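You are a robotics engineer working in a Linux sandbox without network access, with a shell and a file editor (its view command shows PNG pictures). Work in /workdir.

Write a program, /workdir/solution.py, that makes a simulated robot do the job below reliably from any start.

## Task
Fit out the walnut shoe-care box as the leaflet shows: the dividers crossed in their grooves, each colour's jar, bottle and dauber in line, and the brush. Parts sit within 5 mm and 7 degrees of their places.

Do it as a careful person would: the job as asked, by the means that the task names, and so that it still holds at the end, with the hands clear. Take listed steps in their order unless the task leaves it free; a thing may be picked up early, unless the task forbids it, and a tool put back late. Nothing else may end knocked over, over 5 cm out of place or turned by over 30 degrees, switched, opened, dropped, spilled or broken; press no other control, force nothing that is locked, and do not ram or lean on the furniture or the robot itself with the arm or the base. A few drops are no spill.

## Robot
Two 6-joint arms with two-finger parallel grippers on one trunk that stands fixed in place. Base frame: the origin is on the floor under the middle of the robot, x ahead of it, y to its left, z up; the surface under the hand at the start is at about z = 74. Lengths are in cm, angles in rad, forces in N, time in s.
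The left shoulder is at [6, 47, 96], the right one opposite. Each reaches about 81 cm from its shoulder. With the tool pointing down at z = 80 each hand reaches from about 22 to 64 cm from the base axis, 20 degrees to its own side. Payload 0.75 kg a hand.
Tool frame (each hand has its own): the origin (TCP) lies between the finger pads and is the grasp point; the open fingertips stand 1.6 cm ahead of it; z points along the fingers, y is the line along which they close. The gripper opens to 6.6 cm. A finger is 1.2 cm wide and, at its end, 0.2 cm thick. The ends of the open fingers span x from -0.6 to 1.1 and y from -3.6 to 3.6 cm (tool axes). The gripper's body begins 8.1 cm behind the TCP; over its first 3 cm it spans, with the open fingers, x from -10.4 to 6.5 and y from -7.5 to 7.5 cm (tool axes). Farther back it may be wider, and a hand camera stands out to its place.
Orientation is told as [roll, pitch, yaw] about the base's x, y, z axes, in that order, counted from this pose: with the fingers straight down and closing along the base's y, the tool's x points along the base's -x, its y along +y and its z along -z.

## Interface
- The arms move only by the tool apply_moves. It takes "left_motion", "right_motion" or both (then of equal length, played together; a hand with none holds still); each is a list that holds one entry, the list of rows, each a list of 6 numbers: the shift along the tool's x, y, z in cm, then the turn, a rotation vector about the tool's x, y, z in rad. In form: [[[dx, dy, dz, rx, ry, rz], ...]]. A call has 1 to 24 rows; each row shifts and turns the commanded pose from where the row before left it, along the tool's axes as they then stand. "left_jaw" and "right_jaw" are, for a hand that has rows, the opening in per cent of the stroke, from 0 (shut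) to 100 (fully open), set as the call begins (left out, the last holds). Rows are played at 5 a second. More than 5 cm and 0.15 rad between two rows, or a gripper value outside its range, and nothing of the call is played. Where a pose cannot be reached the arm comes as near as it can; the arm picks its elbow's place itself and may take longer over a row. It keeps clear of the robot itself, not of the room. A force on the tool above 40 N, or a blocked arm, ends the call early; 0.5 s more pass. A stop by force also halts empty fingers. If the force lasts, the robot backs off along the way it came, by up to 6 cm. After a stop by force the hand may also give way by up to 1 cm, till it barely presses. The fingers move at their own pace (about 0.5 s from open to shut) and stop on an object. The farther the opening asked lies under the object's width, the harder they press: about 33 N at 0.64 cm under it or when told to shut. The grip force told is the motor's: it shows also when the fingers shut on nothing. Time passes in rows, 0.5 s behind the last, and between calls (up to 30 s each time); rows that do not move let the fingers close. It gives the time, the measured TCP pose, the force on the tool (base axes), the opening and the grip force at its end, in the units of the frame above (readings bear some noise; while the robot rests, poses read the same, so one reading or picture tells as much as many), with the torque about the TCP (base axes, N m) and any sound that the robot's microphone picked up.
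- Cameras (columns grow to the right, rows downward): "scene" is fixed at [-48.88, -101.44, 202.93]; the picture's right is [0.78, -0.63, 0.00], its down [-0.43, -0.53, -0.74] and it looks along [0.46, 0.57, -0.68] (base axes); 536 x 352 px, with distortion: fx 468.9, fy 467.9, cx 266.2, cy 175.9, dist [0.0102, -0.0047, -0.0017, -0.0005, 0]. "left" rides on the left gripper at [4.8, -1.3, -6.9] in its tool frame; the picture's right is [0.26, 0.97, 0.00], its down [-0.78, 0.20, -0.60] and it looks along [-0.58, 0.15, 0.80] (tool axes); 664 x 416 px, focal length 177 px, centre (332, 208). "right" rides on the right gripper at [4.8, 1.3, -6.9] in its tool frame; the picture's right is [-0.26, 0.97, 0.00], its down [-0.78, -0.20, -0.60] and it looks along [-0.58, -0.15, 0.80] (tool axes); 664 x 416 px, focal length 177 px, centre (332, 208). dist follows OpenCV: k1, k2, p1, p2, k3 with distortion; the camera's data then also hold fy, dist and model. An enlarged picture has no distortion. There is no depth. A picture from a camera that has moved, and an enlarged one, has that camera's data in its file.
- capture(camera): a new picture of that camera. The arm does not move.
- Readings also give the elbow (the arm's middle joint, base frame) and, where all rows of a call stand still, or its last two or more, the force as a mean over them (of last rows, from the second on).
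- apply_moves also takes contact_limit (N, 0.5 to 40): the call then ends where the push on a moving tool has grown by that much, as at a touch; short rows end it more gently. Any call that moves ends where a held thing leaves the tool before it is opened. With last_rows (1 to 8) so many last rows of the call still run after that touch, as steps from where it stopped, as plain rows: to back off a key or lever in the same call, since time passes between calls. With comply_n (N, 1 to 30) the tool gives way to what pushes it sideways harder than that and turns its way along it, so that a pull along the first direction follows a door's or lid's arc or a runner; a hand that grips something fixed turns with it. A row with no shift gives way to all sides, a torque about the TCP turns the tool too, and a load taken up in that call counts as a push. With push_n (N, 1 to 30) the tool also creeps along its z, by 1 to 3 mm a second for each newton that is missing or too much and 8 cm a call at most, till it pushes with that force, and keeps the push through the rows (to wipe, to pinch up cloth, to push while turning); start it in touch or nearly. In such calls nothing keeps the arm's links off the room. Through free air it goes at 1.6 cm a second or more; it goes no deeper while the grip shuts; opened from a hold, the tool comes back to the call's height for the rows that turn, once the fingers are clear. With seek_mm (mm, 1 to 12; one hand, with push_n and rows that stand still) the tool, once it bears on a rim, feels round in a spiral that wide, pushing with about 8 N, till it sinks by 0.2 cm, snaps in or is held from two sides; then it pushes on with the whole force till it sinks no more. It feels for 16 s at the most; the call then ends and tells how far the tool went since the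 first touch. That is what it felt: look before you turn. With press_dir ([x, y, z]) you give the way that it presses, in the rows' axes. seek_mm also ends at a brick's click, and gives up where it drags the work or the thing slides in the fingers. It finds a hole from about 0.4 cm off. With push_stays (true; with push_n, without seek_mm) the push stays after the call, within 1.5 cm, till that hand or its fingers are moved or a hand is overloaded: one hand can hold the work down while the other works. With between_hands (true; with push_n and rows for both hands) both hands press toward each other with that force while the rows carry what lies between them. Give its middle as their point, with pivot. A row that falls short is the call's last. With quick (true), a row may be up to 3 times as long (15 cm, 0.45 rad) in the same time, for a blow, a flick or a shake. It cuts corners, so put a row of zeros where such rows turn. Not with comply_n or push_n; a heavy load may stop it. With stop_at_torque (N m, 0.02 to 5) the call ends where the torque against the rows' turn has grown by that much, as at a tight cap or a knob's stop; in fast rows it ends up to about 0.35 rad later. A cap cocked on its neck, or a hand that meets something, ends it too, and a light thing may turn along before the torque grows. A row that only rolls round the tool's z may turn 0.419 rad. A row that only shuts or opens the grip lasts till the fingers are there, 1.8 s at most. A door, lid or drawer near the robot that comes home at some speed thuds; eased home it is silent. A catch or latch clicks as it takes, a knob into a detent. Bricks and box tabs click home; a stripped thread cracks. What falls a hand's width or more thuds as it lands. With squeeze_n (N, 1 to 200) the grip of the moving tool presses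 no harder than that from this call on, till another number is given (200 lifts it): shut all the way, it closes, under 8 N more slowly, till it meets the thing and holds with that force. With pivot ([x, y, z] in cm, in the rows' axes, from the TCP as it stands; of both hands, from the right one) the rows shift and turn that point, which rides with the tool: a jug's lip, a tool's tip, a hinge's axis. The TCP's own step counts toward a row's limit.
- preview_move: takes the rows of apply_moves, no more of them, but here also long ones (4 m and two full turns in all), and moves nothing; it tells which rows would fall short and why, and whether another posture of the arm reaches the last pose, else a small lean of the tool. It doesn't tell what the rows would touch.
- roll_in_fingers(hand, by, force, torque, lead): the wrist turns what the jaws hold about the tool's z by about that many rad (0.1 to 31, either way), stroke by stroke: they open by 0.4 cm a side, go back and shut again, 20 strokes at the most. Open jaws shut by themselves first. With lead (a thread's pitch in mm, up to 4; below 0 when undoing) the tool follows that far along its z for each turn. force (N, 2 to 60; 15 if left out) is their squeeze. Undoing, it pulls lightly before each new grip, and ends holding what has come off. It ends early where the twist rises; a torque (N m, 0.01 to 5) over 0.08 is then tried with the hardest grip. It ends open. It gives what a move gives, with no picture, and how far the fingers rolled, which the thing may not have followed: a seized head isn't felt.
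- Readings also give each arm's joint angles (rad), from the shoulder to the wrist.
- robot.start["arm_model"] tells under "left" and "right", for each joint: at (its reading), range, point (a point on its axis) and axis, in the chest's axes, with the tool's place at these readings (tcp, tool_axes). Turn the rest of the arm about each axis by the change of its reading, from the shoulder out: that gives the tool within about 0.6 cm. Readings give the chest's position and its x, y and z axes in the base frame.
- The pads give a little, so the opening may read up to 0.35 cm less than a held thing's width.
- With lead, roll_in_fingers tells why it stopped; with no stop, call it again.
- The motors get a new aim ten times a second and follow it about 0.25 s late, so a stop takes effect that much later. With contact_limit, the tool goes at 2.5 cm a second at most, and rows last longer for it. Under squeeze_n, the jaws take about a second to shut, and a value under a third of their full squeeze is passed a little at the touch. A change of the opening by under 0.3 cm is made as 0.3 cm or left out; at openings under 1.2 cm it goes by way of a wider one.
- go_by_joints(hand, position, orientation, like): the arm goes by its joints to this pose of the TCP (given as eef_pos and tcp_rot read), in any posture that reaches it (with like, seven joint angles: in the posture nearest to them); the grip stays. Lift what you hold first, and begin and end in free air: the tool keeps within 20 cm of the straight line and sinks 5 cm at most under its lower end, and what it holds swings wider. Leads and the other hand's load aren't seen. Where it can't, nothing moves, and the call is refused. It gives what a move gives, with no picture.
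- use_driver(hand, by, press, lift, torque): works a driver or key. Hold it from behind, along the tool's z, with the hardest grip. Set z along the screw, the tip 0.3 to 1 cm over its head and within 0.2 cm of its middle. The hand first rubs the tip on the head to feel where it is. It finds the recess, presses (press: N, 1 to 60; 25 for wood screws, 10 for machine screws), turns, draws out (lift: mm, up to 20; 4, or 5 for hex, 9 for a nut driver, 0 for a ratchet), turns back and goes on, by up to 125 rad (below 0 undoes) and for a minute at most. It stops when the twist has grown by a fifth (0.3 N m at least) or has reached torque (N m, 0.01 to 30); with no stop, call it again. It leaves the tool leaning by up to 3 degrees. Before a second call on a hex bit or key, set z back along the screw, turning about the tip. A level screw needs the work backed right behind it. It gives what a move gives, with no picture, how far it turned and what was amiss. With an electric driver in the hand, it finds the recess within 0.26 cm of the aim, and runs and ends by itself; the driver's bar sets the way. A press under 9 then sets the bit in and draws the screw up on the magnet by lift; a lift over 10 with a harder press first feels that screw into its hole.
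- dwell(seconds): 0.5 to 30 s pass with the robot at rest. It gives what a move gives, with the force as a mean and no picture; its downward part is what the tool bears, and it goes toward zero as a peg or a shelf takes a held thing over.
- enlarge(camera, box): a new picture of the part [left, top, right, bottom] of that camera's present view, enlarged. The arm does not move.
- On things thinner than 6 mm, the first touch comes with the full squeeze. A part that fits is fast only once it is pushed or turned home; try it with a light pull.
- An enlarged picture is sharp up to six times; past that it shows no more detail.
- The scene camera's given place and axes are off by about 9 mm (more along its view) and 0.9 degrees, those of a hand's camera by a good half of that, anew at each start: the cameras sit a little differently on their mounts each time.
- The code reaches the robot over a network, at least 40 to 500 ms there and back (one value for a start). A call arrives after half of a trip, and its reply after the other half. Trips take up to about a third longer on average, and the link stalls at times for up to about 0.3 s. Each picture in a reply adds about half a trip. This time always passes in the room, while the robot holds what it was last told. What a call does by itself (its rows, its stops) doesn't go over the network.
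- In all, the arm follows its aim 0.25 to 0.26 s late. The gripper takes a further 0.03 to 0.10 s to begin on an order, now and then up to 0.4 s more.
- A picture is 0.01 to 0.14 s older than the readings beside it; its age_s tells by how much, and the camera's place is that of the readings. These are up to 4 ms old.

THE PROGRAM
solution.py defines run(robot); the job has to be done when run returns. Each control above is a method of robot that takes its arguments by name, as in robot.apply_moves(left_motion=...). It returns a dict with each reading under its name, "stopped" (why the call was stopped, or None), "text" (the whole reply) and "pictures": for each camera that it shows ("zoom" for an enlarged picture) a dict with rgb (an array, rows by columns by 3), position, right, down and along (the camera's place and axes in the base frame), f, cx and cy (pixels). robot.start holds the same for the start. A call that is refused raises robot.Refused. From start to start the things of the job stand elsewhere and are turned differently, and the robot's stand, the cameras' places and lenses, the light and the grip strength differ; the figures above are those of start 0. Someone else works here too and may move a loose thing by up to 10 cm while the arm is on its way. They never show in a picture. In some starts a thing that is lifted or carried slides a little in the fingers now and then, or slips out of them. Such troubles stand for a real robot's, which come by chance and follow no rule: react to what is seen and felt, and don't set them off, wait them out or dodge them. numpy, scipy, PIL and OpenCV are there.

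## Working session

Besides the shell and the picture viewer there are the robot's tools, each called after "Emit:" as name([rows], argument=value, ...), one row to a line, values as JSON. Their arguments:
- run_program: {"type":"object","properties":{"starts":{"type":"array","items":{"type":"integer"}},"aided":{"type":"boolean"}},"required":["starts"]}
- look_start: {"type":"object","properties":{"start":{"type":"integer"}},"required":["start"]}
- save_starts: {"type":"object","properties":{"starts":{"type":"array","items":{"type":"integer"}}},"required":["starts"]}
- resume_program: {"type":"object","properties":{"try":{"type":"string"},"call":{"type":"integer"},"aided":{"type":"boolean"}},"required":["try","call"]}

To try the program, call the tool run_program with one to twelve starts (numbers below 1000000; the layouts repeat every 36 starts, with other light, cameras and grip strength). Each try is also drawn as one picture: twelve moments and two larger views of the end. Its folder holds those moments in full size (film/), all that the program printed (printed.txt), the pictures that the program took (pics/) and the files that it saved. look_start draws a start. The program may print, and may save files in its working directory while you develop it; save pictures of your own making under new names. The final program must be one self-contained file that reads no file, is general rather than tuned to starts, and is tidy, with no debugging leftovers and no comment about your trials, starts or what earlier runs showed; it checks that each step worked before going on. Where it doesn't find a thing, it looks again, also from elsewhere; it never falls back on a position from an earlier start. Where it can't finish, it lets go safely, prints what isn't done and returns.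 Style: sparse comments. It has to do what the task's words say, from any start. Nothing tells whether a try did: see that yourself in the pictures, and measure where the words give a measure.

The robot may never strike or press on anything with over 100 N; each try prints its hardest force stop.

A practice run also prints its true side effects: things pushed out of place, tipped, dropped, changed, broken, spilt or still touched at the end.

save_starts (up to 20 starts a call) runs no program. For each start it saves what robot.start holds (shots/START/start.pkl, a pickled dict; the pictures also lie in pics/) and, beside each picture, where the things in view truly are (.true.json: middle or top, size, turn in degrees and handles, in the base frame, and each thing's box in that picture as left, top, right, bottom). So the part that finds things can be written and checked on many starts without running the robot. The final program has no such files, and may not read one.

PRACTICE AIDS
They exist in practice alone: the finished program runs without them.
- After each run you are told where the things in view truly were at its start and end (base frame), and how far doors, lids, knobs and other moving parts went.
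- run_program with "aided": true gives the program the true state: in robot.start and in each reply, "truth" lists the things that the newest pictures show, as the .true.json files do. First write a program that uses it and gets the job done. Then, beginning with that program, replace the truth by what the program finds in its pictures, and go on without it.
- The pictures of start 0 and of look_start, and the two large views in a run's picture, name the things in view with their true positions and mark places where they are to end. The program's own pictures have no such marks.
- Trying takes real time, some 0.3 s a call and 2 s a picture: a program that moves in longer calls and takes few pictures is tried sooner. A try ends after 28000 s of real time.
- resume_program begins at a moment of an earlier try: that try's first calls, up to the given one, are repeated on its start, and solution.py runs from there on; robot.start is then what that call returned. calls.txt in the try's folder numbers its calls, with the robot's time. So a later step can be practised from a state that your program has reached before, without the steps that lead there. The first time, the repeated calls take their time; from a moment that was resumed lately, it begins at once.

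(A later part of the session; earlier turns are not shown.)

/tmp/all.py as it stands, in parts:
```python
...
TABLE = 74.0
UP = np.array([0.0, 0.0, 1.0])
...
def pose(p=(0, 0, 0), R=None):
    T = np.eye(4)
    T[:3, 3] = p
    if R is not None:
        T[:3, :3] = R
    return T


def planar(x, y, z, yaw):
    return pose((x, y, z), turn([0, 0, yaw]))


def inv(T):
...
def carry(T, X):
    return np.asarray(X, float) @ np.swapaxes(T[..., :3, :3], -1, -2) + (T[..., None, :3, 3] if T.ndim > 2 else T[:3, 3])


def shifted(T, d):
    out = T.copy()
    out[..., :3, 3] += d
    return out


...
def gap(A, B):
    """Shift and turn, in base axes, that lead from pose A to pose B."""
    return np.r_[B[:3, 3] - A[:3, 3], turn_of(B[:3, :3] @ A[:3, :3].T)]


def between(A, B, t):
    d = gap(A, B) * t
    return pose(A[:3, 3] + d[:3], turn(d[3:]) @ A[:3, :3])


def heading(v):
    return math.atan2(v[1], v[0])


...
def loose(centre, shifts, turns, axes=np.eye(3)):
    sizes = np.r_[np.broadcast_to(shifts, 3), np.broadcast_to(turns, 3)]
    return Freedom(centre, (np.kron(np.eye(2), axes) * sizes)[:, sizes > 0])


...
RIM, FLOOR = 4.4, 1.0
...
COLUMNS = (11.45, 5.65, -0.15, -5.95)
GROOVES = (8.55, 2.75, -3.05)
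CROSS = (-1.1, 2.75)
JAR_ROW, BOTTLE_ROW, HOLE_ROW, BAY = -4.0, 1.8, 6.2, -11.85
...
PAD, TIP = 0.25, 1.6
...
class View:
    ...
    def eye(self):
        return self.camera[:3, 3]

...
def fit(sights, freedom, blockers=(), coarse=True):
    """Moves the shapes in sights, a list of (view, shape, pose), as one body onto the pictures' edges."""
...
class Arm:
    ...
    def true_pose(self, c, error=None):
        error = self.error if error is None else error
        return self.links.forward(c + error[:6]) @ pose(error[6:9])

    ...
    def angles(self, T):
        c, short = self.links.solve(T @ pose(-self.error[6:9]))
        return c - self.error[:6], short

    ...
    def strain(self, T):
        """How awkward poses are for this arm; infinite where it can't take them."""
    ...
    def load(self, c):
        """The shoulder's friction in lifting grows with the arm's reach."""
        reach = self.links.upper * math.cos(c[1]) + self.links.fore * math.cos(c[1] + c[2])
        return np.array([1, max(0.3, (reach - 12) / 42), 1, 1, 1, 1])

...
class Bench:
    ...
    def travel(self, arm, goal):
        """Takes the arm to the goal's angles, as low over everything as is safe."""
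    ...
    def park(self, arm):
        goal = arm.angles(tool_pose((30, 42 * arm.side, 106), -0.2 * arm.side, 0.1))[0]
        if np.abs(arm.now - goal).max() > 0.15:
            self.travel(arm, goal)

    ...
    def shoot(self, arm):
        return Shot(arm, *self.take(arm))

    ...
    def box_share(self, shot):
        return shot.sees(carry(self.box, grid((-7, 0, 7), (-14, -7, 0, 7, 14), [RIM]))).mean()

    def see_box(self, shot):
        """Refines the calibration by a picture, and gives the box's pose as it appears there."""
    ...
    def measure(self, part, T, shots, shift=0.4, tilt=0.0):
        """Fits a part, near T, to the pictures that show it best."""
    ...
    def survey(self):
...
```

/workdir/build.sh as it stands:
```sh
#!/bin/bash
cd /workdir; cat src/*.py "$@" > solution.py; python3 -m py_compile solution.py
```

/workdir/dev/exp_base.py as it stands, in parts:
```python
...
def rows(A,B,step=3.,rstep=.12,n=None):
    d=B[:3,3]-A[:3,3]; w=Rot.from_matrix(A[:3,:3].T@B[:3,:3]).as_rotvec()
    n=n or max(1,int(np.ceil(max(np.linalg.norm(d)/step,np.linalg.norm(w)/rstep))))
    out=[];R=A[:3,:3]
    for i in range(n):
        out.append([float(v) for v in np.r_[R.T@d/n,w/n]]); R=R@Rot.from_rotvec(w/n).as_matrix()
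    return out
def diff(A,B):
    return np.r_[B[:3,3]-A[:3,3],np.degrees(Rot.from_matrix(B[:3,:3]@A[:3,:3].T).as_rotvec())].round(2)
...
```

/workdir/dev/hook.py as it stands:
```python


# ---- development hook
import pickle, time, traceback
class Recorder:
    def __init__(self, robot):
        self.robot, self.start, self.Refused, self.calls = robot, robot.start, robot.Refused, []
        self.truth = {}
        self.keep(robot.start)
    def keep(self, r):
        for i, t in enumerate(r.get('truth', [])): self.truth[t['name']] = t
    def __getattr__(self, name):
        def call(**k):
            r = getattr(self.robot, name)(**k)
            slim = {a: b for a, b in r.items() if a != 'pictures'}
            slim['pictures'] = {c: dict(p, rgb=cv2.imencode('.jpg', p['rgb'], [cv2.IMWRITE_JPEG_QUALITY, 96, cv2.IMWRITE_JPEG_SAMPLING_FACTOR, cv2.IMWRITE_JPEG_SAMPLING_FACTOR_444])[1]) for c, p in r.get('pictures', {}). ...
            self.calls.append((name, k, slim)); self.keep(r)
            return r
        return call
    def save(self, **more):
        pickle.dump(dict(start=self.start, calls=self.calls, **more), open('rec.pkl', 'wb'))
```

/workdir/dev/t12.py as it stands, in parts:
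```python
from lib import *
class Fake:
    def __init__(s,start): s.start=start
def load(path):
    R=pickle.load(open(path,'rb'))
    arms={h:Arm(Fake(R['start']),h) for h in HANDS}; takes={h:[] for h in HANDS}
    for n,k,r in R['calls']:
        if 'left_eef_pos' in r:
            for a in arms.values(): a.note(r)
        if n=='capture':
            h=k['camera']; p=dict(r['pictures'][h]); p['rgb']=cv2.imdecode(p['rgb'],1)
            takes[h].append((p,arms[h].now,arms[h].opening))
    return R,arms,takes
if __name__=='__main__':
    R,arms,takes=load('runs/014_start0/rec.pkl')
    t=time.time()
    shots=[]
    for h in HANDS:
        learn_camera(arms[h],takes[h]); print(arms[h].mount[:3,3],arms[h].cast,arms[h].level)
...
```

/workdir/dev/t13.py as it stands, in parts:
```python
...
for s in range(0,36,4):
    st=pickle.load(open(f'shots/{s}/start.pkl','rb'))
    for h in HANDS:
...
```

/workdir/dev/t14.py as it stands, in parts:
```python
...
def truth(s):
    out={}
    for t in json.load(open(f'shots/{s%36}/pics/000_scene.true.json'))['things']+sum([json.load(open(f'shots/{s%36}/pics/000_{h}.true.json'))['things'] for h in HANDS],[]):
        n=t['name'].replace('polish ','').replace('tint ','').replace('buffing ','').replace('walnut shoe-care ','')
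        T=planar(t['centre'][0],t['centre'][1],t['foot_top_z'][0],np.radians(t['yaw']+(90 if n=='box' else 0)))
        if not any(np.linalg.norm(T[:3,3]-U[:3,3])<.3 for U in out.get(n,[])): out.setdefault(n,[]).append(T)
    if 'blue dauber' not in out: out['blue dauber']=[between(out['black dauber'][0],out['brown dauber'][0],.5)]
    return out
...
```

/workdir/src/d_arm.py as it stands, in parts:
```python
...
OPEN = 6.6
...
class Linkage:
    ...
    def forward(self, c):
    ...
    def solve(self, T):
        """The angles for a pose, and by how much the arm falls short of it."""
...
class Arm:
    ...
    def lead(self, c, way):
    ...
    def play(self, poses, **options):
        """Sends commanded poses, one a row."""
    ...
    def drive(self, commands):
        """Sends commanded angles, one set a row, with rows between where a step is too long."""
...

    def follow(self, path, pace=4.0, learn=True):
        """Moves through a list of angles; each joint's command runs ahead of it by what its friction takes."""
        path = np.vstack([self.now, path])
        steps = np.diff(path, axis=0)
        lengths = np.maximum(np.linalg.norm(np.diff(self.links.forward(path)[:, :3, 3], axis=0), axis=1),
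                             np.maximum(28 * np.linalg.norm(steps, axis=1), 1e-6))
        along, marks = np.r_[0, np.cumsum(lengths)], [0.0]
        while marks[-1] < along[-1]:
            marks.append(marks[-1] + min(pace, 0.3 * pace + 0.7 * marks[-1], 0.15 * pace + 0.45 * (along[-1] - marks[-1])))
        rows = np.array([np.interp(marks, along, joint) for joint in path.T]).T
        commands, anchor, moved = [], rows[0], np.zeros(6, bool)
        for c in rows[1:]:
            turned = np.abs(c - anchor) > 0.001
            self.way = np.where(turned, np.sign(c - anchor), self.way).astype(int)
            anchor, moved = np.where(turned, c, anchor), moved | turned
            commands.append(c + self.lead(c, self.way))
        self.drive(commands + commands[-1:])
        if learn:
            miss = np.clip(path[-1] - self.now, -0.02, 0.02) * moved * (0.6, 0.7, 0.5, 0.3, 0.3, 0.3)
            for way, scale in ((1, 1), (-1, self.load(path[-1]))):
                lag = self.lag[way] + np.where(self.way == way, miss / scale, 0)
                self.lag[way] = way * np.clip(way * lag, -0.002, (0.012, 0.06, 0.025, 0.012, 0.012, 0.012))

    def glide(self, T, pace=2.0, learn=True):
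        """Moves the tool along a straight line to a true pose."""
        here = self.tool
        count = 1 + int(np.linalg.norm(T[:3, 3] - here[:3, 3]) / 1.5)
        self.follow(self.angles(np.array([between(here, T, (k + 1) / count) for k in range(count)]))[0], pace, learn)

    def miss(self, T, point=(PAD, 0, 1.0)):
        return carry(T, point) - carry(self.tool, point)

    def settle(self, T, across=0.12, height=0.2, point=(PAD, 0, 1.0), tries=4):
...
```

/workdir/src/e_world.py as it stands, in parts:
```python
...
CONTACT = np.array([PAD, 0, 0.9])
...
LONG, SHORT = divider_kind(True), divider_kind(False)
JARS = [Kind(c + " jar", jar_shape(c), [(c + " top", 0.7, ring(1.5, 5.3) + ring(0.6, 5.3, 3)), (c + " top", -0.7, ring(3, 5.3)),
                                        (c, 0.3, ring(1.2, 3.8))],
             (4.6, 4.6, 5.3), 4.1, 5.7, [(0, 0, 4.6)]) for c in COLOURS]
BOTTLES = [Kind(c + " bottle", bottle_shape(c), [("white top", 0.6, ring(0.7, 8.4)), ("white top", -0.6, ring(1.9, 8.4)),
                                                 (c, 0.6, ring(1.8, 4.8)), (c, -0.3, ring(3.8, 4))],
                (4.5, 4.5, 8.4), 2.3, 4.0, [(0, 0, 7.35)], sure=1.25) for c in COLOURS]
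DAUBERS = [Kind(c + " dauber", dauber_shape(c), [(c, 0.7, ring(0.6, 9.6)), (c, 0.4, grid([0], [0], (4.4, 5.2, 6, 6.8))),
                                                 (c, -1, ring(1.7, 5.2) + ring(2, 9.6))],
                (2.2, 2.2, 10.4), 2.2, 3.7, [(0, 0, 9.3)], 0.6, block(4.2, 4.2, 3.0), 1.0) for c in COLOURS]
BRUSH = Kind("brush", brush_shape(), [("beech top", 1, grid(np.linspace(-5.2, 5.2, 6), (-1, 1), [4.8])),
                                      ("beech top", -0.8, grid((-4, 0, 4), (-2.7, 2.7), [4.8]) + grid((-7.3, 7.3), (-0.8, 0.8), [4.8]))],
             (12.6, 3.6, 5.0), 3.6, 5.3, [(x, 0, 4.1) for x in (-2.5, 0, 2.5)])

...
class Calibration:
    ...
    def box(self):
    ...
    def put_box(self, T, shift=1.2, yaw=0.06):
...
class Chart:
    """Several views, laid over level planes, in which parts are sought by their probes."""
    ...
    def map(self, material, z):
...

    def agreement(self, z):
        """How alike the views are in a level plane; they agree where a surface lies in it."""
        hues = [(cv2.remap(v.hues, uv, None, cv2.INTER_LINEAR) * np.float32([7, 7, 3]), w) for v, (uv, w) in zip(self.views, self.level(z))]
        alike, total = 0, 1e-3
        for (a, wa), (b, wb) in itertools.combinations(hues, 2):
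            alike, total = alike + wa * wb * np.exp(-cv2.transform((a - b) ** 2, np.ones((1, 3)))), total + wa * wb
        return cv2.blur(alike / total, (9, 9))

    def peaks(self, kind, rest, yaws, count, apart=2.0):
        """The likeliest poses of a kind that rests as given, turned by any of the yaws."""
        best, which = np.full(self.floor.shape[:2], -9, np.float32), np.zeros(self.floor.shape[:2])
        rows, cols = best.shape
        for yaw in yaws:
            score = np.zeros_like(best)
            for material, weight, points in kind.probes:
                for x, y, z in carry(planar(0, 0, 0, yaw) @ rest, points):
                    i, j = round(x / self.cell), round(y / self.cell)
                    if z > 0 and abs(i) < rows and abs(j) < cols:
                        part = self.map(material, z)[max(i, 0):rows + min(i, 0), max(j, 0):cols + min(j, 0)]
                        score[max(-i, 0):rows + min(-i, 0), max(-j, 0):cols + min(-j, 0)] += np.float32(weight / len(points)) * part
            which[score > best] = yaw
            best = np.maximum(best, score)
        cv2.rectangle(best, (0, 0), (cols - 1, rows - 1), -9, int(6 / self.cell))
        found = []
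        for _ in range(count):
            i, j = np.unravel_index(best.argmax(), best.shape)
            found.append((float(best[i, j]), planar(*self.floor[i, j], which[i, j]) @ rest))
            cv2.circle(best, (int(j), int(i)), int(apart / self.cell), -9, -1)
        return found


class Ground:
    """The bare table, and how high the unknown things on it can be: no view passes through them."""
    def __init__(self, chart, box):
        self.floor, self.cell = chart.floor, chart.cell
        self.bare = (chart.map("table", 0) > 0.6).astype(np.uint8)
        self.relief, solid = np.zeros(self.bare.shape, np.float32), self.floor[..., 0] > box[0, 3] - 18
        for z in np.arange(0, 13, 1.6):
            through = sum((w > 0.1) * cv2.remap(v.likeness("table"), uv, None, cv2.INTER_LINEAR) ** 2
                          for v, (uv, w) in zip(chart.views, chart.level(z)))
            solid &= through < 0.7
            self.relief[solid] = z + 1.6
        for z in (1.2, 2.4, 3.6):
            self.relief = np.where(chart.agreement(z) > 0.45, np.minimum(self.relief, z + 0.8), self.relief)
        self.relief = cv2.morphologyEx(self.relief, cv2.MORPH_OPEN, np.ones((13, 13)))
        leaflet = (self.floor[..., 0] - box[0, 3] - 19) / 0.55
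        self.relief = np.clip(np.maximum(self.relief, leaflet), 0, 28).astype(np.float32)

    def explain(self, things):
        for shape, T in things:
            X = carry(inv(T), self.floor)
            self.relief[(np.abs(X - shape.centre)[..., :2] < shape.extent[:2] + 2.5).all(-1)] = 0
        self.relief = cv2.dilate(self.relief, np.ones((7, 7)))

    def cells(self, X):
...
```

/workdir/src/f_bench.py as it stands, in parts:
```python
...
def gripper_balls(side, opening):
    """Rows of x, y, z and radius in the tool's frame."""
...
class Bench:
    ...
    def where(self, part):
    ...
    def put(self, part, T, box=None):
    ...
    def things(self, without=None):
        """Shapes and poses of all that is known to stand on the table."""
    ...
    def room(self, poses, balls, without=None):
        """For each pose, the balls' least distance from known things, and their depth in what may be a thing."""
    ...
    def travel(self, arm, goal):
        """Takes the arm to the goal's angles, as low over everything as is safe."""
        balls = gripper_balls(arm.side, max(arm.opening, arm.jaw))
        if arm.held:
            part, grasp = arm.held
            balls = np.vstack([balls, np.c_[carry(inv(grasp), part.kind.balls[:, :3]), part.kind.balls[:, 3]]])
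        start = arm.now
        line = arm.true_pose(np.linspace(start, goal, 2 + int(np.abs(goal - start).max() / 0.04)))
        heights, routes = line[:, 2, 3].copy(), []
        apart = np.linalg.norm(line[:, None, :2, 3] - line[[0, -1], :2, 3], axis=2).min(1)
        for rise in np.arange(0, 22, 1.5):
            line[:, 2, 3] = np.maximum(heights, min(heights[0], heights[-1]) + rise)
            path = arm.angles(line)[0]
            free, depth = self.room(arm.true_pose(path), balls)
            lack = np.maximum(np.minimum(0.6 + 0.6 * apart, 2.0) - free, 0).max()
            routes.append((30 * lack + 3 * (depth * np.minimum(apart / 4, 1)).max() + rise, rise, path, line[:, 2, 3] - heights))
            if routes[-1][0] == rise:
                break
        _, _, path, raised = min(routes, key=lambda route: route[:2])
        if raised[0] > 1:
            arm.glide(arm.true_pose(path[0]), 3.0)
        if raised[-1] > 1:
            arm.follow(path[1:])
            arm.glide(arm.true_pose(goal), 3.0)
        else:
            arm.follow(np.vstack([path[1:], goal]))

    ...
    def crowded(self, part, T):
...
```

View /workdir/view/a.png

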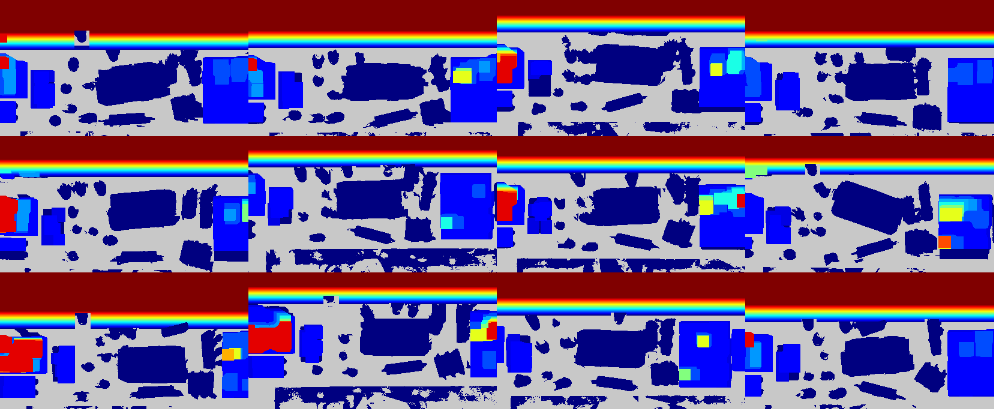

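```bash
cd /workdir && python3 - <<'E'
p='/workdir/src/e_world.py'; s=open(p).read()
a=s.index('        for z in (1.2, 2.4, 3.6):'); b=s.index('        leaflet = ')
s=s[:a]+'''        self.relief = cv2.morphologyEx(self.relief, cv2.MORPH_OPEN, np.ones((9, 9)))
'''+s[b:]
a=s.index('    def agreement'); b=s.index('    def peaks(self')
s=s[:a]+s[b:]
open(p,'w').write(s)
p='/workdir/src/f_bench.py'; s=open(p).read()
a=s.index('        apart = np.linalg.norm(line[:, None'); b=s.index('        _, _, path, raised')
s=s[:a]+'''        apart = np.linalg.norm(line[:, None, :2, 3] - line[[0, -1], :2, 3], axis=2)
        excused = np.maximum(self.room(line[[0, -1]], balls)[1] - 0.4 * apart, 0).max(1)
        for rise in np.arange(0, 22, 1.5):
            line[:, 2, 3] = np.maximum(heights, min(heights[0], heights[-1]) + rise)
            path = arm.angles(line)[0]
            free, depth = self.room(arm.true_pose(path), balls)
            lack = np.maximum(np.minimum(0.6 + 0.5 * apart.min(1), 1.8) - free, 0).max()
            routes.append((30 * lack + 2 * np.maximum(depth - excused, 0).max() + rise, rise, path, line[:, 2, 3] - heights))
            if routes[-1][0] == rise:
                break
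'''+s[b:]
open(p,'w').write(s)
E
cat > src/g_plan.py <<'E'


# ---------------------------------------------------------------- planning

LIFT = 4.4


class Seat:
    """A place for a part, in the box's frame if it lies in the box."""

    def __init__(self, kind, T, boxed=True):
        self.kind, self.T, self.boxed = kind, T, boxed


STEPS = [[Seat(LONG, planar(*CROSS, FLOOR, np.pi / 2))],
         [Seat(SHORT, planar(CROSS[0], y, FLOOR, 0)) for y in GROOVES],
         [Seat(kind, pose((JAR_ROW, y, FLOOR))) for kind, y in zip(JARS, COLUMNS)],
         [Seat(kind, pose((BOTTLE_ROW, y, FLOOR))) for kind, y in zip(BOTTLES, COLUMNS)],
         [Seat(kind, pose((HOLE_ROW, y, FLOOR))) for kind, y in zip(DAUBERS, COLUMNS)],
         [Seat(BRUSH, pose((0, BAY, FLOOR)))]]


class Leg:
    """One pick and one placing: the arm, its grasp in the part's frame, and the part's turns at both ends."""

    def __init__(self, cost, part=None, seat=None, arm=None, grasp=None, turns=None):
        self.cost, self.part, self.seat, self.arm, self.grasp, self.turns = cost, part, seat, arm, grasp, turns
        self.relay = False


class Planner:
    def __init__(self, bench):
        self.bench, self.known, self.failures = bench, {}, []

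    def costs(self, arm, part, T, grasps=None):
        """The cost of holding the part at T, for each of its turns and grasps."""
        kind = part.kind
        tools = T @ kind.turns[:, None] @ (kind.grasps if grasps is None else grasps)
        cost = 0.7 * arm.strain(tools) + 0.3 * arm.strain(shifted(tools, LIFT * UP)) + 1.5 * (1 + tools[..., 2, 2])
        cost[(np.abs(tools[..., 2, 1]) > 0.25) | (tools[..., 2, 2] > -0.4)] = np.inf
        fair = np.isfinite(cost)
        if fair.any():
            balls = gripper_balls(arm.side, kind.opening)
            body = balls[:, 3] > 1.5
            fingers, depth = self.bench.room(tools[fair], balls[~body], part)
            rest, deeper = self.bench.room(tools[fair], balls[body], part)
            cost[fair] += (8 * np.maximum(0.5 - fingers, 0) ** 2 + 2 * np.maximum(1.5 - rest, 0) ** 2 + 0.15 * np.maximum(depth, deeper)
                           + np.where((fingers < -0.15) | (rest < 0.1), np.inf, 0))
            for hand, tool in self.failures:
                if hand == arm.hand:
                    cost[fair] += 1.5 * np.exp(-((tools[fair] - tool) ** 2 * (20, 20, 20, 1)).sum((1, 2)) / 4)
        return cost

    def options(self, arm, part, T):
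        key = arm.hand, id(part), T.tobytes()
        if key not in self.known:
            self.known[key] = self.costs(arm, part, T)
        return self.known[key]

    def leg(self, part, source, seat):
        kind, best = part.kind, Leg(np.inf)
        for arm in self.bench.arms:
            pick, place = self.options(arm, part, source), self.options(arm, part, self.bench.where(seat))
            cost = pick.min(0) + place.min(0) + 0.04 * kind.holds[:, 0] ** 2 + 0.5 * (kind.leans < -0.1)
            g = cost.argmin()
            if cost[g] < best.cost:
                best = Leg(cost[g], part, seat, arm, kind.grasps[g], kind.turns[[pick[:, g].argmin(), place[:, g].argmin()]])
        return best

    def stations(self, part):
        """Free places where the part can wait for another grasp."""
        bench, kind, seats = self.bench, part.kind, []
        if kind in DAUBERS:
            seats = STEPS[4]
        elif kind.round:
            seats = STEPS[2] + STEPS[3]
        seats = [s for s in seats if not bench.crowded(part, bench.where(s))]
        if kind in DAUBERS:
            return seats
        spots = []
        for x, y in itertools.product(np.arange(bench.ground.front, 60, 3.0), np.arange(-27, 28, 3.0)):
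            for yaw in [0] if kind.round else np.arange(6) * np.pi / 6:
                T = planar(x, y, TABLE, yaw)
                if bench.ground.bare[bench.ground.cells(carry(T, kind.balls[:, :3]))].all() and carry(T, kind.balls[:, :3])[:, 0].min() > bench.ground.front - 1:
                    spots.append(T)
        if spots:
            spots = np.array(spots)
            spots = spots[bench.room(shifted(spots, 2 * UP), kind.balls, part)[0] > 1.5]
            reach = np.max([np.linalg.norm(spots[:, :3, 3] - arm.links.shoulder, axis=1) for arm in bench.arms], 0)
            seats += [Seat(kind, T, False) for T in spots[np.argsort(reach, kind="stable")][:8 if kind.round else 30]]
        return seats

    def plan(self, part, seat):
        """The first leg of the easiest way to the seat."""
        source = self.bench.where(part)
        best = self.leg(part, source, seat)
        toll = 2.5 if part.kind in JARS + BOTTLES else 4.0
        if best.cost > toll + 1.5:
            for station in self.stations(part):
                first = self.leg(part, source, station)
                if station is not seat and first.cost + toll < best.cost:
                    first.cost += toll + self.leg(part, self.bench.where(station), seat).cost
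                    first.relay = True
                    best = min(best, first, key=lambda leg: leg.cost)
        return best

    def next_leg(self, seats):
        """Among the open seats of a step, those whose parts have to change hands come first."""
        self.known = {}
        legs = [self.plan(part, seat) for seat in seats for part in self.bench.parts
                if part.kind is seat.kind and part.T is not None and part.seat is None]
        legs = [leg for leg in legs if np.isfinite(leg.cost)]
        waiting = [leg for leg in legs if leg.part.boxed]
        relays = [leg for leg in legs if leg.relay]
        if seats[0].kind is SHORT or not legs:
            return min(waiting or legs, key=lambda leg: leg.cost, default=None)
        return max(waiting or relays or legs, key=lambda leg: leg.cost)
E
python3 - <<'E'
p='/workdir/src/e_world.py'; s=open(p).read()
s=s.replace('''    def explain(self, things):
''','''    def explain(self, things):
        self.front = min(T[0, 3] for _, T in things)
''').replace("        self.floor, self.cell = chart.floor, chart.cell\n","        self.floor, self.cell, self.front = chart.floor, chart.cell, None\n")
open(p,'w').write(s)
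E
cat > dev/t20.py <<'E'
from t14 import *
from t19 import bench_of
import io,contextlib
def synthetic(s):
    st=pickle.load(open(f'shots/{s}/start.pkl','rb')); tr=truth(s); b=Bench(Fake(st)); b.calibration.put_box(tr['box'][0])
    if 'brush' not in tr:
        d=between(tr['black dauber'][0],tr['brown dauber'][0],.5); tr['brush']=[planar(d[0,3]+2.4,d[1,3]+8,74,0)]
    for p in b.parts: b.put(p,tr[p.kind.name].pop(0))
    b.racks=[(p.kind.rack,shifted(p.T,(0,0,TABLE-p.T[2,3]))) for p in b.parts if p.kind.rack]
    g=Ground.__new__(Ground); ch=Chart([]); g.floor,g.cell=ch.floor,ch.cell; g.relief=np.clip((g.floor[...,0]-b.box[0,3]-19)/.55,0,28).astype(np.float32); g.bare=(g.relief==0).astype(np.uint8); b.ground=g; g.explain(b.things())
    return b
for s in map(int,sys.argv[1:]):
    t=time.time(); b=synthetic(s); P=Planner(b); out=[]
    for seats in STEPS:
        seats=list(seats); n=0
        while seats and n<12:
            n+=1
            leg=P.next_leg(seats)
            if leg is None: out.append('FAIL:'+','.join(x.kind.name for x in seats)); break
            lean=np.degrees(leg.part.kind.leans[[np.allclose(g,leg.grasp) for g in leg.part.kind.grasps].index(True)])
            nm=leg.part.kind.name.split(); out.append(f"{nm[0][:3]}{nm[-1][0].upper()}{leg.arm.hand[0]}{lean:.0f}:{leg.cost:.0f}"+(('>box' if leg.seat.boxed else '>tab') if leg.relay else ''))
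            b.put(leg.part,b.where(leg.seat))
            if not leg.relay: leg.part.seat=leg.seat; seats.remove(leg.seat)
    print(s,b.box[:2,3].round(),f'{time.time()-t:.0f}s',' '.join(o for o in out if len(sys.argv)<8 or '>' in o or 'FAIL' in o or float(o.split(':')[1])>5))
E
python3 dev/t20.py 0 1 5 6
```

```text
0 [43. -8.] 1s lonDr0:0 shoDr0:0 shoDr0:1 shoDr16:1 bluJl40:2 redJl32:1 broJl16:0 blaJr16:0 bluBl48:2 redBl40:1 broBl24:0 blaBl16:0 blaDr32:1 broDr24:0 redDr16:0 bluDr8:0 bruBr0:2
1 [42. -4.] 1s lonDl8:0 shoDr0:0 shoDr0:1 shoDr-8:2 bluJl32:1 redJl32:1 broJl8:0 blaJl0:0 bluBl40:1 broBl32:1 redBl24:1 blaBl0:0 blaDr40:1 broDr32:1 redDr24:0 bluDr16:0 bruBr0:2
5 [48. -9.] 2s lonDr8:0 shoDr0:1 shoDr8:1 shoDr16:1 redJl48:3 blaJr40:2 bluJl32:1 broJr16:0 blaBl0:3>tab broBl48:3 redBl40:1 bluBl24:1 blaBr8:0 bluDr8:0 redDr0:0 broDr0:0 blaDr0:0 bruBr0:11>tab bruBl16:7
6 [52.  1.] 2s lonDl24:1 shoDr32:1 shoDr40:4 shoDr0:5>tab shoDl16:1 bluJl32:1 broJl16:0 redJl24:0 blaJl8:0 bluBr48:3 broBl40:2 redBl32:1 blaBl16:0 blaDr48:8>box blaDl40:1 broDr56:4 redDr48:2 bluDr40:1 bruBr16:3
```

```bash
cd /workdir && python3 dev/t20.py $(seq 0 35)
```

```text
0 [43. -8.] 1s 
1 [42. -4.] 1s 
2 [44. -3.] 2s shoDr0:5>tab
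3 [51. -4.] 3s shoDr0:5>tab
4 [44. -5.] 1s 
5 [48. -9.] 2s blaBl0:3>tab bruBr0:11>tab bruBl16:7
6 [52.  1.] 2s shoDr0:5>tab blaDr48:8>box
7 [50. -2.] 1s 
8 [48.  2.] 3s shoDr0:5>tab shoDr0:5>tab blaDr24:6>box
9 [ 40. -14.] 1s 
10 [ 53. -12.] 2s bluJl40:4>tab redBl0:3>tab bluBl16:3>tab
11 [47.  5.] 3s shoDr0:5>tab shoDr0:5>tab blaDr32:6>box
12 [43. -4.] 1s 
13 [46. 10.] 4s shoDr0:5>tab shoDr0:5>tab broDr40:6>box blaDr40:6>box
14 [42. -8.] 2s bruBr16:8>tab
15 [54.  7.] 4s shoDr0:5>tab shoDr0:5>tab shoDr0:5>tab broDr48:9>box blaDr48:8>box
16 [52. -3.] 3s shoDr0:5>tab
17 [47. -8.] 1s 
18 [49. -5.] 1s 
19 [48.  5.] 4s shoDr0:5>tab shoDr0:5>tab blaDr32:6>box
20 [ 42. -10.] 1s 
21 [42. -6.] 1s 
22 [ 49. -14.] 1s redBl0:3>tab
23 [52.  1.] 2s shoDr0:6>tab blaDr40:7>box
24 [46.  3.] 3s shoDr8:5>tab blaDr24:6>box
25 [43.  1.] 3s shoDr0:5>tab
26 [ 51. -10.] 1s bluBl40:4>tab
27 [ 47. -13.] 1s 
28 [42. -7.] 1s 
29 [52.  2.] 2s shoDr0:5>tab blaDr48:7>box
30 [ 42. -12.] 1s 
31 [41. -2.] 1s 
32 [48. -3.] 1s 
33 [49. -3.] 2s blaJl0:3>tab FAIL:brush
34 [42. -8.] 1s 
35 [48. -8.] 2s bluBl40:4>tab
```

```bash
cd /workdir && ls src dev/t2*.py && cat > dev/t21.py <<'E'
import sys; sys.argv=sys.argv[:1]
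from t20 import *
for s in (33,5,0,15):
    b=synthetic(s); P=Planner(b)
    for seats in STEPS[:5]:
        for seat in seats:
            p=next(p for p in b.parts if p.kind is seat.kind and p.seat is None); b.put(p,b.where(seat)); p.seat=seat
    p=b.parts[-1]; T=b.where(STEPS[5][0]); print(s,T[:3,3],b.where(p)[:3,3])
    for arm in b.arms:
        tools=T@BRUSH.turns[:,None]@BRUSH.grasps; balls=gripper_balls(arm.side,BRUSH.opening); body=balls[:,3]>1.5
        st=arm.strain(tools); f=b.room(tools.reshape(-1,4,4),balls[~body],p)[0].reshape(st.shape); r=b.room(tools.reshape(-1,4,4),balls[body],p)[0].reshape(st.shape)
        c=P.costs(arm,p,T); sc=np.where(np.isfinite(st),np.minimum(r,f+1),-9)
        for k in np.argsort(-sc.ravel())[:3]:
            i,j=np.unravel_index(k,st.shape); print('  ',arm.hand,i,BRUSH.holds[j,0],np.degrees(BRUSH.leans[j]).round(),'strain',st[i,j].round(1),'fing',f[i,j].round(2),'body',r[i,j].round(2),'cost',c[i,j].round(1))
E
python3 dev/t21.py
```

```text
dev/t2.py
dev/t20.py

src:
a_geometry.py
b_shapes.py
c_vision.py
d_arm.py
e_world.py
f_bench.py
g_plan.py
33 [49.107  8.848 75.   ] [ 51.8  -18.25  74.  ]
   left 0 -2.5 0.0 strain 2.8 fing -0.01 body 1.64 cost inf
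   left 1 2.5 8.0 strain 0.8 fing -0.06 body 1.29 cost 3.6
   left 0 -2.5 -8.0 strain 0.9 fing -0.07 body 0.91 cost 4.2
   right 0 -2.5 -48.0 strain inf fing -0.5 body -2.16 cost inf
   right 0 -2.5 -40.0 strain inf fing -0.15 body -1.47 cost inf
   right 0 -2.5 -32.0 strain inf fing -0.15 body -0.88 cost inf
5 [47.061  3.085 75.   ] [ 53.8 -31.9  74. ]
   left 1 2.5 16.0 strain 1.4 fing -0.11 body 0.57 cost 6.3
   left 0 2.5 0.0 strain 1.7 fing -0.01 body 0.3 cost 6.8
   left 1 -2.5 0.0 strain 1.9 fing -0.01 body 0.3 cost 7.0
   right 1 0.0 24.0 strain 2.3 fing -0.14 body -0.19 cost inf
   right 1 -2.5 64.0 strain 0.8 fing -0.05 body -0.36 cost inf
   right 0 0.0 -24.0 strain 2.1 fing -0.14 body -0.38 cost inf
0 [ 43.   -19.85  75.  ] [ 52.75 -31.6   74.  ]
   left 0 -2.5 -48.0 strain inf fing -0.5 body -2.16 cost inf
   left 0 -2.5 -40.0 strain inf fing -0.15 body -1.47 cost inf
   left 0 -2.5 -32.0 strain inf fing -0.15 body -0.88 cost inf
   right 0 -2.5 0.0 strain 0.0 fing -0.01 body 1.64 cost 2.1
   right 1 2.5 0.0 strain 0.2 fing -0.01 body 2.02 cost 2.3
   right 1 2.5 8.0 strain 0.3 fing -0.06 body 1.29 cost 2.9
15 [54.107 -4.848 75.   ] [ 67.55 -16.    74.  ]
   left 0 -2.5 -48.0 strain inf fing -0.5 body -2.16 cost inf
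   left 0 -2.5 -40.0 strain inf fing -0.15 body -1.47 cost inf
   left 0 -2.5 -32.0 strain inf fing -0.15 body -0.88 cost inf
   right 0 -2.5 64.0 strain 1.0 fing -0.05 body 1.01 cost 4.7
   right 0 -2.5 56.0 strain 0.7 fing -0.1 body 1.25 cost 4.3
   right 0 -2.5 16.0 strain 1.2 fing -0.11 body 3.12 cost 4.3
```

```bash
cd /workdir && cat >> dev/t21.py <<'E'
    if s==33:
        sts=P.stations(p); print(len(sts))
        for st in sts[:30:3]: print(st.T[:2,3],round(np.degrees(heading(st.T[:3,0]))),P.leg(p,b.where(p),st).cost,P.leg(p,st.T,STEPS[5][0]).cost)
        break
E
python3 dev/t21.py | tail -11
```

```text
30
[34.6  0. ] 60 inf 4.028628227010891
[37.6  0. ] 90 inf inf
[34.6 -3. ] 120 inf 5.619290591705686
[34.6  3. ] 120 inf 4.9493666548898725
[31.6  6. ] 90 inf 3.8535698886044574
[34.6 -6. ] 60 inf 8.681199387076784
[34.6  6. ] 60 inf 3.938024523168675
[31.6 -9. ] 0 inf inf
[31.6  9. ] 120 inf 3.835920608734485
[34.6 -9. ] 120 inf 7.811064862383006
```

```bash
cd /workdir && python3 - <<'E'
p='/workdir/src/d_arm.py'; s=open(p).read()
a=s.index('    def follow(self'); b=s.index('    def glide(self')
s=s[:a]+'''    def track(self, rows):
        """Moves through angles, one set a row; each joint's command runs ahead by what its friction takes."""
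        commands, anchor, moved = [], rows[0], np.zeros(6, bool)
        for c in rows[1:]:
            turned = np.abs(c - anchor) > 0.001
            self.way = np.where(turned, np.sign(c - anchor), self.way).astype(int)
            anchor, moved = np.where(turned, c, anchor), moved | turned
            commands.append(c + self.lead(c, self.way))
        self.drive(commands + commands[-1:])
        return moved

    def follow(self, path, pace=4.0, learn=True):
        path = np.vstack([self.now, path])
        steps = np.diff(path, axis=0)
        lengths = np.maximum(np.linalg.norm(np.diff(self.links.forward(path)[:, :3, 3], axis=0), axis=1),
                             np.maximum(28 * np.linalg.norm(steps, axis=1), 1e-6))
        along, marks = np.r_[0, np.cumsum(lengths)], [0.0]
        while marks[-1] < along[-1]:
            marks.append(marks[-1] + min(pace, 0.3 * pace + 0.7 * marks[-1], 0.15 * pace + 0.45 * (along[-1] - marks[-1])))
        moved = self.track(np.array([np.interp(marks, along, joint) for joint in path.T]).T)
        if learn:
            miss = np.clip(path[-1] - self.now, -0.02, 0.02) * moved * (0.6, 0.7, 0.5, 0.3, 0.3, 0.3)
            for way, scale in ((1, 1), (-1, self.load(path[-1]))):
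                lag = self.lag[way] + np.where(self.way == way, miss / scale, 0)
                self.lag[way] = way * np.clip(way * lag, -0.002, (0.012, 0.06, 0.025, 0.012, 0.012, 0.012))

    def nimble(self, c, point):
        """Angles that shift a point of the tool by 1 cm in x and in y, or turn it about the vertical, by waist and wrist alone."""
        here = self.true_pose(c) @ pose(point)
        slopes = np.array([gap(here, self.true_pose(c + 1e-4 * e) @ pose(point)) for e in np.eye(6)]).T / 1e-4
        weights = np.array([1, 1, 0.1, 1, 1, 8])[:, None]
        light = slopes * weights * (1, 0, 0, 1, 1, 1)
        return (np.linalg.solve(light.T @ light + 0.3 * np.eye(6), light.T) * weights.T)[:, [0, 1, 5]]

'''+s[b:]
a=s.index('    def miss(self'); 
s=s[:a]+'''    def settle(self, T, point, across=0.1, tries=3):
        """Trims the level place of a point of the tool, and its heading, without turning the heavy joints back."""
        for _ in range(tries):
            d = gap(self.tool @ pose(point), T @ pose(point))
            if math.hypot(d[0], d[1]) < across and abs(d[5]) < 0.008:
                return
            self.follow([self.now + self.nimble(self.now, point) @ d[[0, 1, 5]]])

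    def grip(self, width):
        self.jaw = width
        self.play([self.command] * 2)
'''
open(p,'w').write(s)
p='/workdir/src/e_world.py'; s=open(p).read()
s=s.replace("[(x, 0, 4.1) for x in (-2.5, 0, 2.5)]","[(x, 0, 4.2) for x in (-2.5, 0, 2.5)]")
open(p,'w').write(s)
E
cat > src/h_job.py <<'E'


# ---------------------------------------------------------------- the job

class Mishap(Exception):
    """A step didn't work as planned."""


class Job:
    def __init__(self, robot):
        self.bench = Bench(robot)
        self.planner = Planner(self.bench)

    def pick(self, leg):
        bench, arm, part, kind = self.bench, leg.arm, leg.part, leg.part.kind
        bench.call(arm)
        arm.jaw = OPEN
        T = bench.where(part) @ leg.turns[0]
        tip = carry(T @ leg.grasp, (PAD, 0, TIP))[2]
        above = max(1.0, (carry(T, kind.balls[:, :3])[:, 2] + kind.balls[:, 3]).max() - tip) + 0.6
        bench.travel(arm, arm.angles(shifted(T @ leg.grasp, (above + 2.5) * UP))[0])
        shot = bench.shoot(arm)
        if bench.box_share(shot) > 0.3:
            bench.see_box(shot)
        score, seen = bench.measure(part, bench.where(part) @ leg.turns[0], [shot], 0.3)
        print("  pick", kind.name, arm.hand, "score", round(score, 2), "off", gap(T, seen).round(2))  # dbg
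        if score < 0.25:
            raise Mishap("the %s isn't where it was" % kind.name)
        bench.put(part, seen)
        goal = seen @ leg.grasp
        arm.jaw = kind.opening
        arm.glide(shifted(goal, above * UP))
        print("   above", gap(arm.tool, shifted(goal, above * UP)).round(3))  # dbg
        arm.settle(goal, CONTACT, 0.15)
        arm.glide(goal, 1.0)
        print("   down", gap(arm.tool, goal).round(3))  # dbg
        arm.settle(goal, CONTACT, 0.1)
        print("   settled", gap(arm.tool, goal).round(3))  # dbg
        grasp = inv(seen) @ arm.tool
        arm.grip(0)
        print("   opening", arm.opening, gap(arm.tool, goal).round(3))  # dbg
        if not kind.width - 0.55 < arm.opening < kind.width + 0.3:
            raise Mishap("the fingers missed the %s" % kind.name)
        grasp = grasp @ pose((0, carry(inv(grasp), carry(leg.grasp, CONTACT))[1], 0))
        arm.held, part.T = (part, grasp), None
        arm.glide(shifted(arm.tool, LIFT * UP), 1.2)

    def see_held(self, shot):
        """Measures how the part sits in the fingers."""
        arm = shot.arm
        part, grasp = arm.held
        T = shot.tool @ inv(grasp)
        freedom = loose(carry(shot.tool, CONTACT), (0.25, 0.05, 0.25), (0.02, 0.06, 0.015), shot.tool[:3, :3])
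        found = fit([(shot, part.kind.shape, T)], freedom)
        print("   held", round(found.score, 2), found.count, gap(inv(shot.tool) @ T, inv(shot.tool) @ found.motion @ T).round(3))  # dbg
        if found.score > 0.25:
            arm.held = part, inv(found.motion @ T) @ shot.tool
        return found.score > 0.25

    def aim(self, leg):
        """Looks at the seat and the part in the fingers; gives the tool's pose that seats the part."""
        bench, arm = self.bench, leg.arm
        shot = bench.shoot(arm)
        self.see_held(shot)
        box = bench.see_box(shot) if bench.box_share(shot) > 0.1 else None
        if box is None and leg.seat.boxed:
            raise Mishap("the box isn't where it was")
        return (box @ leg.seat.T if leg.seat.boxed else leg.seat.T) @ leg.turns[1] @ arm.held[1]

    def work_in(self, arm, goal, start, end, rows, sway):
        """Lowers the part from one height over its seat to another, swaying it lightly so that it finds its way."""
        part, grasp = arm.held
        foot = inv(grasp)[:3, 3]
        axes = (goal @ inv(grasp))[:2, :2]
        light = arm.nimble(arm.angles(goal)[0], foot)
        path = [arm.now]
        for k in range(1, rows + 1):
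            wave = sway * np.sin(2 * np.pi * k / np.array([17, 7.3, 11.5])) * min(1, (rows - k) / 2)
            c = arm.angles(shifted(goal, (start + (end - start) * k / rows) * UP))[0]
            path.append(c + light @ np.r_[axes @ wave[:2], wave[2]])
        arm.track(np.array(path))
        left = (carry(arm.tool, CONTACT) - carry(goal, CONTACT))[2]
        print("   work", start, end, "left", round(left, 2), gap(arm.tool, goal).round(3), arm.reply[arm.hand + "_ft_force"])  # dbg
        return left

    def place(self, leg):
        bench, arm, part, kind = self.bench, leg.arm, leg.part, leg.part.kind
        depth = RIM - FLOOR if leg.seat.boxed else 0.0
        goal = bench.where(leg.seat) @ leg.turns[1] @ arm.held[1]
        bench.travel(arm, arm.angles(shifted(goal, (depth + 1.8) * UP))[0])
        goal = self.aim(leg)
        foot = inv(arm.held[1])[:3, 3]
        arm.glide(shifted(goal, (depth + 0.5) * UP), 1.0)
        print("   hover", gap(arm.tool, shifted(goal, (depth + 0.5) * UP)).round(3))  # dbg
        if leg.seat.boxed and kind.size[1] < 3:
            goal = self.aim(leg)
            arm.settle(shifted(goal, (depth + 0.5) * UP), foot, 0.06)
            print("   hover", gap(arm.tool, shifted(goal, (depth + 0.5) * UP)).round(3))  # dbg
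            sway = np.array([0.15, 0.15, 0.0 if kind.round else 0.012])
            self.work_in(arm, goal, depth + 0.3, depth - 0.6, 23, sway)
            self.aim(leg)  # dbg
            self.work_in(arm, goal, depth - 0.6, depth - 1.2, 23, sway)
            self.aim(leg)  # dbg
            self.work_in(arm, goal, depth - 1.2, -0.3, 23, sway * 0.6)
            self.aim(leg)  # dbg
        else:
            arm.settle(shifted(goal, (depth + 0.5) * UP), foot, 0.1)
            arm.glide(shifted(goal, -0.15 * UP), 0.8, False)
            print("   down", gap(arm.tool, goal).round(3))  # dbg
        T = arm.tool @ inv(arm.held[1])
        arm.held = None
        arm.grip(kind.width + 0.9)
        bench.put(part, goal @ inv(inv(T) @ arm.tool))
        arm.glide(shifted(arm.tool, 2.2 * UP), 1.0)
        arm.jaw = OPEN
        arm.glide(shifted(arm.tool, 3 * UP), 2.0)
        shot = bench.shoot(arm)
        box = bench.see_box(shot) if bench.box_share(shot) > 0.1 else None
        score, seen = bench.measure(part, bench.where(part), [shot], 0.25, 0.04)
        bench.put(part, seen, box)
        print("  placed", kind.name, round(score, 2), gap(leg.seat.T @ leg.turns[1], part.T).round(3))  # dbg

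    def run(self, steps):
        self.bench.survey()
        for seats in steps:
            seats = list(seats)
            while seats:
                leg = self.planner.next_leg(seats)
                self.pick(leg)
                self.place(leg)
                if not leg.relay:
                    leg.part.seat = leg.seat
                    seats.remove(leg.seat)
        for arm in self.bench.arms:
            self.bench.park(arm)
E
cat > dev/main_exp.py <<'E'
def run(robot):
    np.set_printoptions(suppress=True, linewidth=200)
    robot = Recorder(robot)
    try:
        Job(robot).run(STEPS[:2])
    except Exception:
        traceback.print_exc(file=sys.stdout)
    robot.save()
E
python3 - <<'E'
p='/workdir/dev/hook.py'; s=open(p).read()
s=s.replace("import pickle, time, traceback\n","""import pickle, sys, time, traceback
_log = open('log.txt', 'w')
def print(*a):
    _log.write(' '.join(str(x) for x in a) + '\\n'); _log.flush()
""")
s=s.replace("            self.calls.append((name, k, slim)); self.keep(r)\n","""            self.calls.append((name, k, slim)); self.keep(r)
            if r.get('stopped'): print('   STOP', len(self.calls), r['stopped'])
            if name == 'capture': print('   [call %d picture %d]' % (len(self.calls), sum(c[0] == 'capture' for c in self.calls)))
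""")
open(p,'w').write(s)
E
./build.sh dev/hook.py dev/main_exp.py
```

```text
(no output)
```

Emit:
run_program(starts=[1], aided=true)

```text
start 1: the program ran to its end; ended at 295 s after 146 calls; force stops 0; side effects: none; picture: runs/017_start1/film.png
truly, at the start (base frame, cm): walnut shoe-care box middle [42.5, -3.6, 76.2], turned -82.0 degrees; long divider middle [26.3, -1.4, 76.5], turned -86.0 degrees; short divider middle [31.1, -25.8, 76.5], turned 11.0 degrees; short divider middle [31.9, -29.9, 76.5], turned 11.0 degrees; short divider middle [32.7, -34.0, 76.5], turned 11.0 degrees; black polish jar middle [42.1, 17.6, 76.6], turned -109.0 degrees; black tint bottle middle [31.1, 25.7, 78.2], turned 136.0 degrees; black dauber middle [56.8, -31.3, 79.8], turned -72.0 degrees; brown polish jar middle [26.9, 15.7, 76.6], turned 118.0 degrees; brown tint bottle middle [66.6, 21.1, 78.2], turned 167.0 degrees; brown dauber middle [48.8, -33.9, 79.8], turned -72.0 degrees; red polish jar middle [56.8, 5.2, 76.6], turned -18.0 degrees; red tint bottle middle [25.2, 33.7, 78.2], turned 83.0 degrees; red dauber middle [44.8, -35.2, 79.8], turned -72.0 degrees; blue polish jar middle [51.7, 25.7, 76.6], turned -166.0 degrees; blue tint bottle middle [40.8, 28.8, 78.2], turned 119.0 degrees
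truly, at the end (base frame, cm): walnut shoe-care box middle [42.5, -3.7, 76.2], turned -82.0 degrees; long divider middle [41.0, -1.1, 76.7], turned -82.0 degrees; short divider middle [41.9, -6.8, 76.7], turned 8.0 degrees; short divider middle [41.0, -1.1, 76.7], turned -172.0 degrees; short divider middle [40.3, 4.7, 76.7], turned -172.0 degrees; black polish jar middle [42.1, 17.6, 76.6], turned -109.0 degrees; black tint bottle middle [31.1, 25.7, 78.2], turned 136.0 degrees; black dauber middle [56.8, -31.3, 79.8], turned -72.0 degrees; brown polish jar middle [26.9, 15.7, 76.6], turned 118.0 degrees; brown dauber middle [48.8, -33.9, 79.8], turned -72.0 degrees; red polish jar middle [56.8, 5.2, 76.6], turned -18.0 degrees; red tint bottle middle [25.2, 33.7, 78.2], turned 83.0 degrees; red dauber middle [44.8, -35.2, 79.8], turned -72.0 degrees; blue polish jar middle [51.7, 25.7, 76.6], turned -166.0 degrees; blue tint bottle middle [40.8, 28.8, 78.2], turned 119.0 degrees; blue dauber middle [52.8, -32.6, 79.8], turned -72.0 degrees
```

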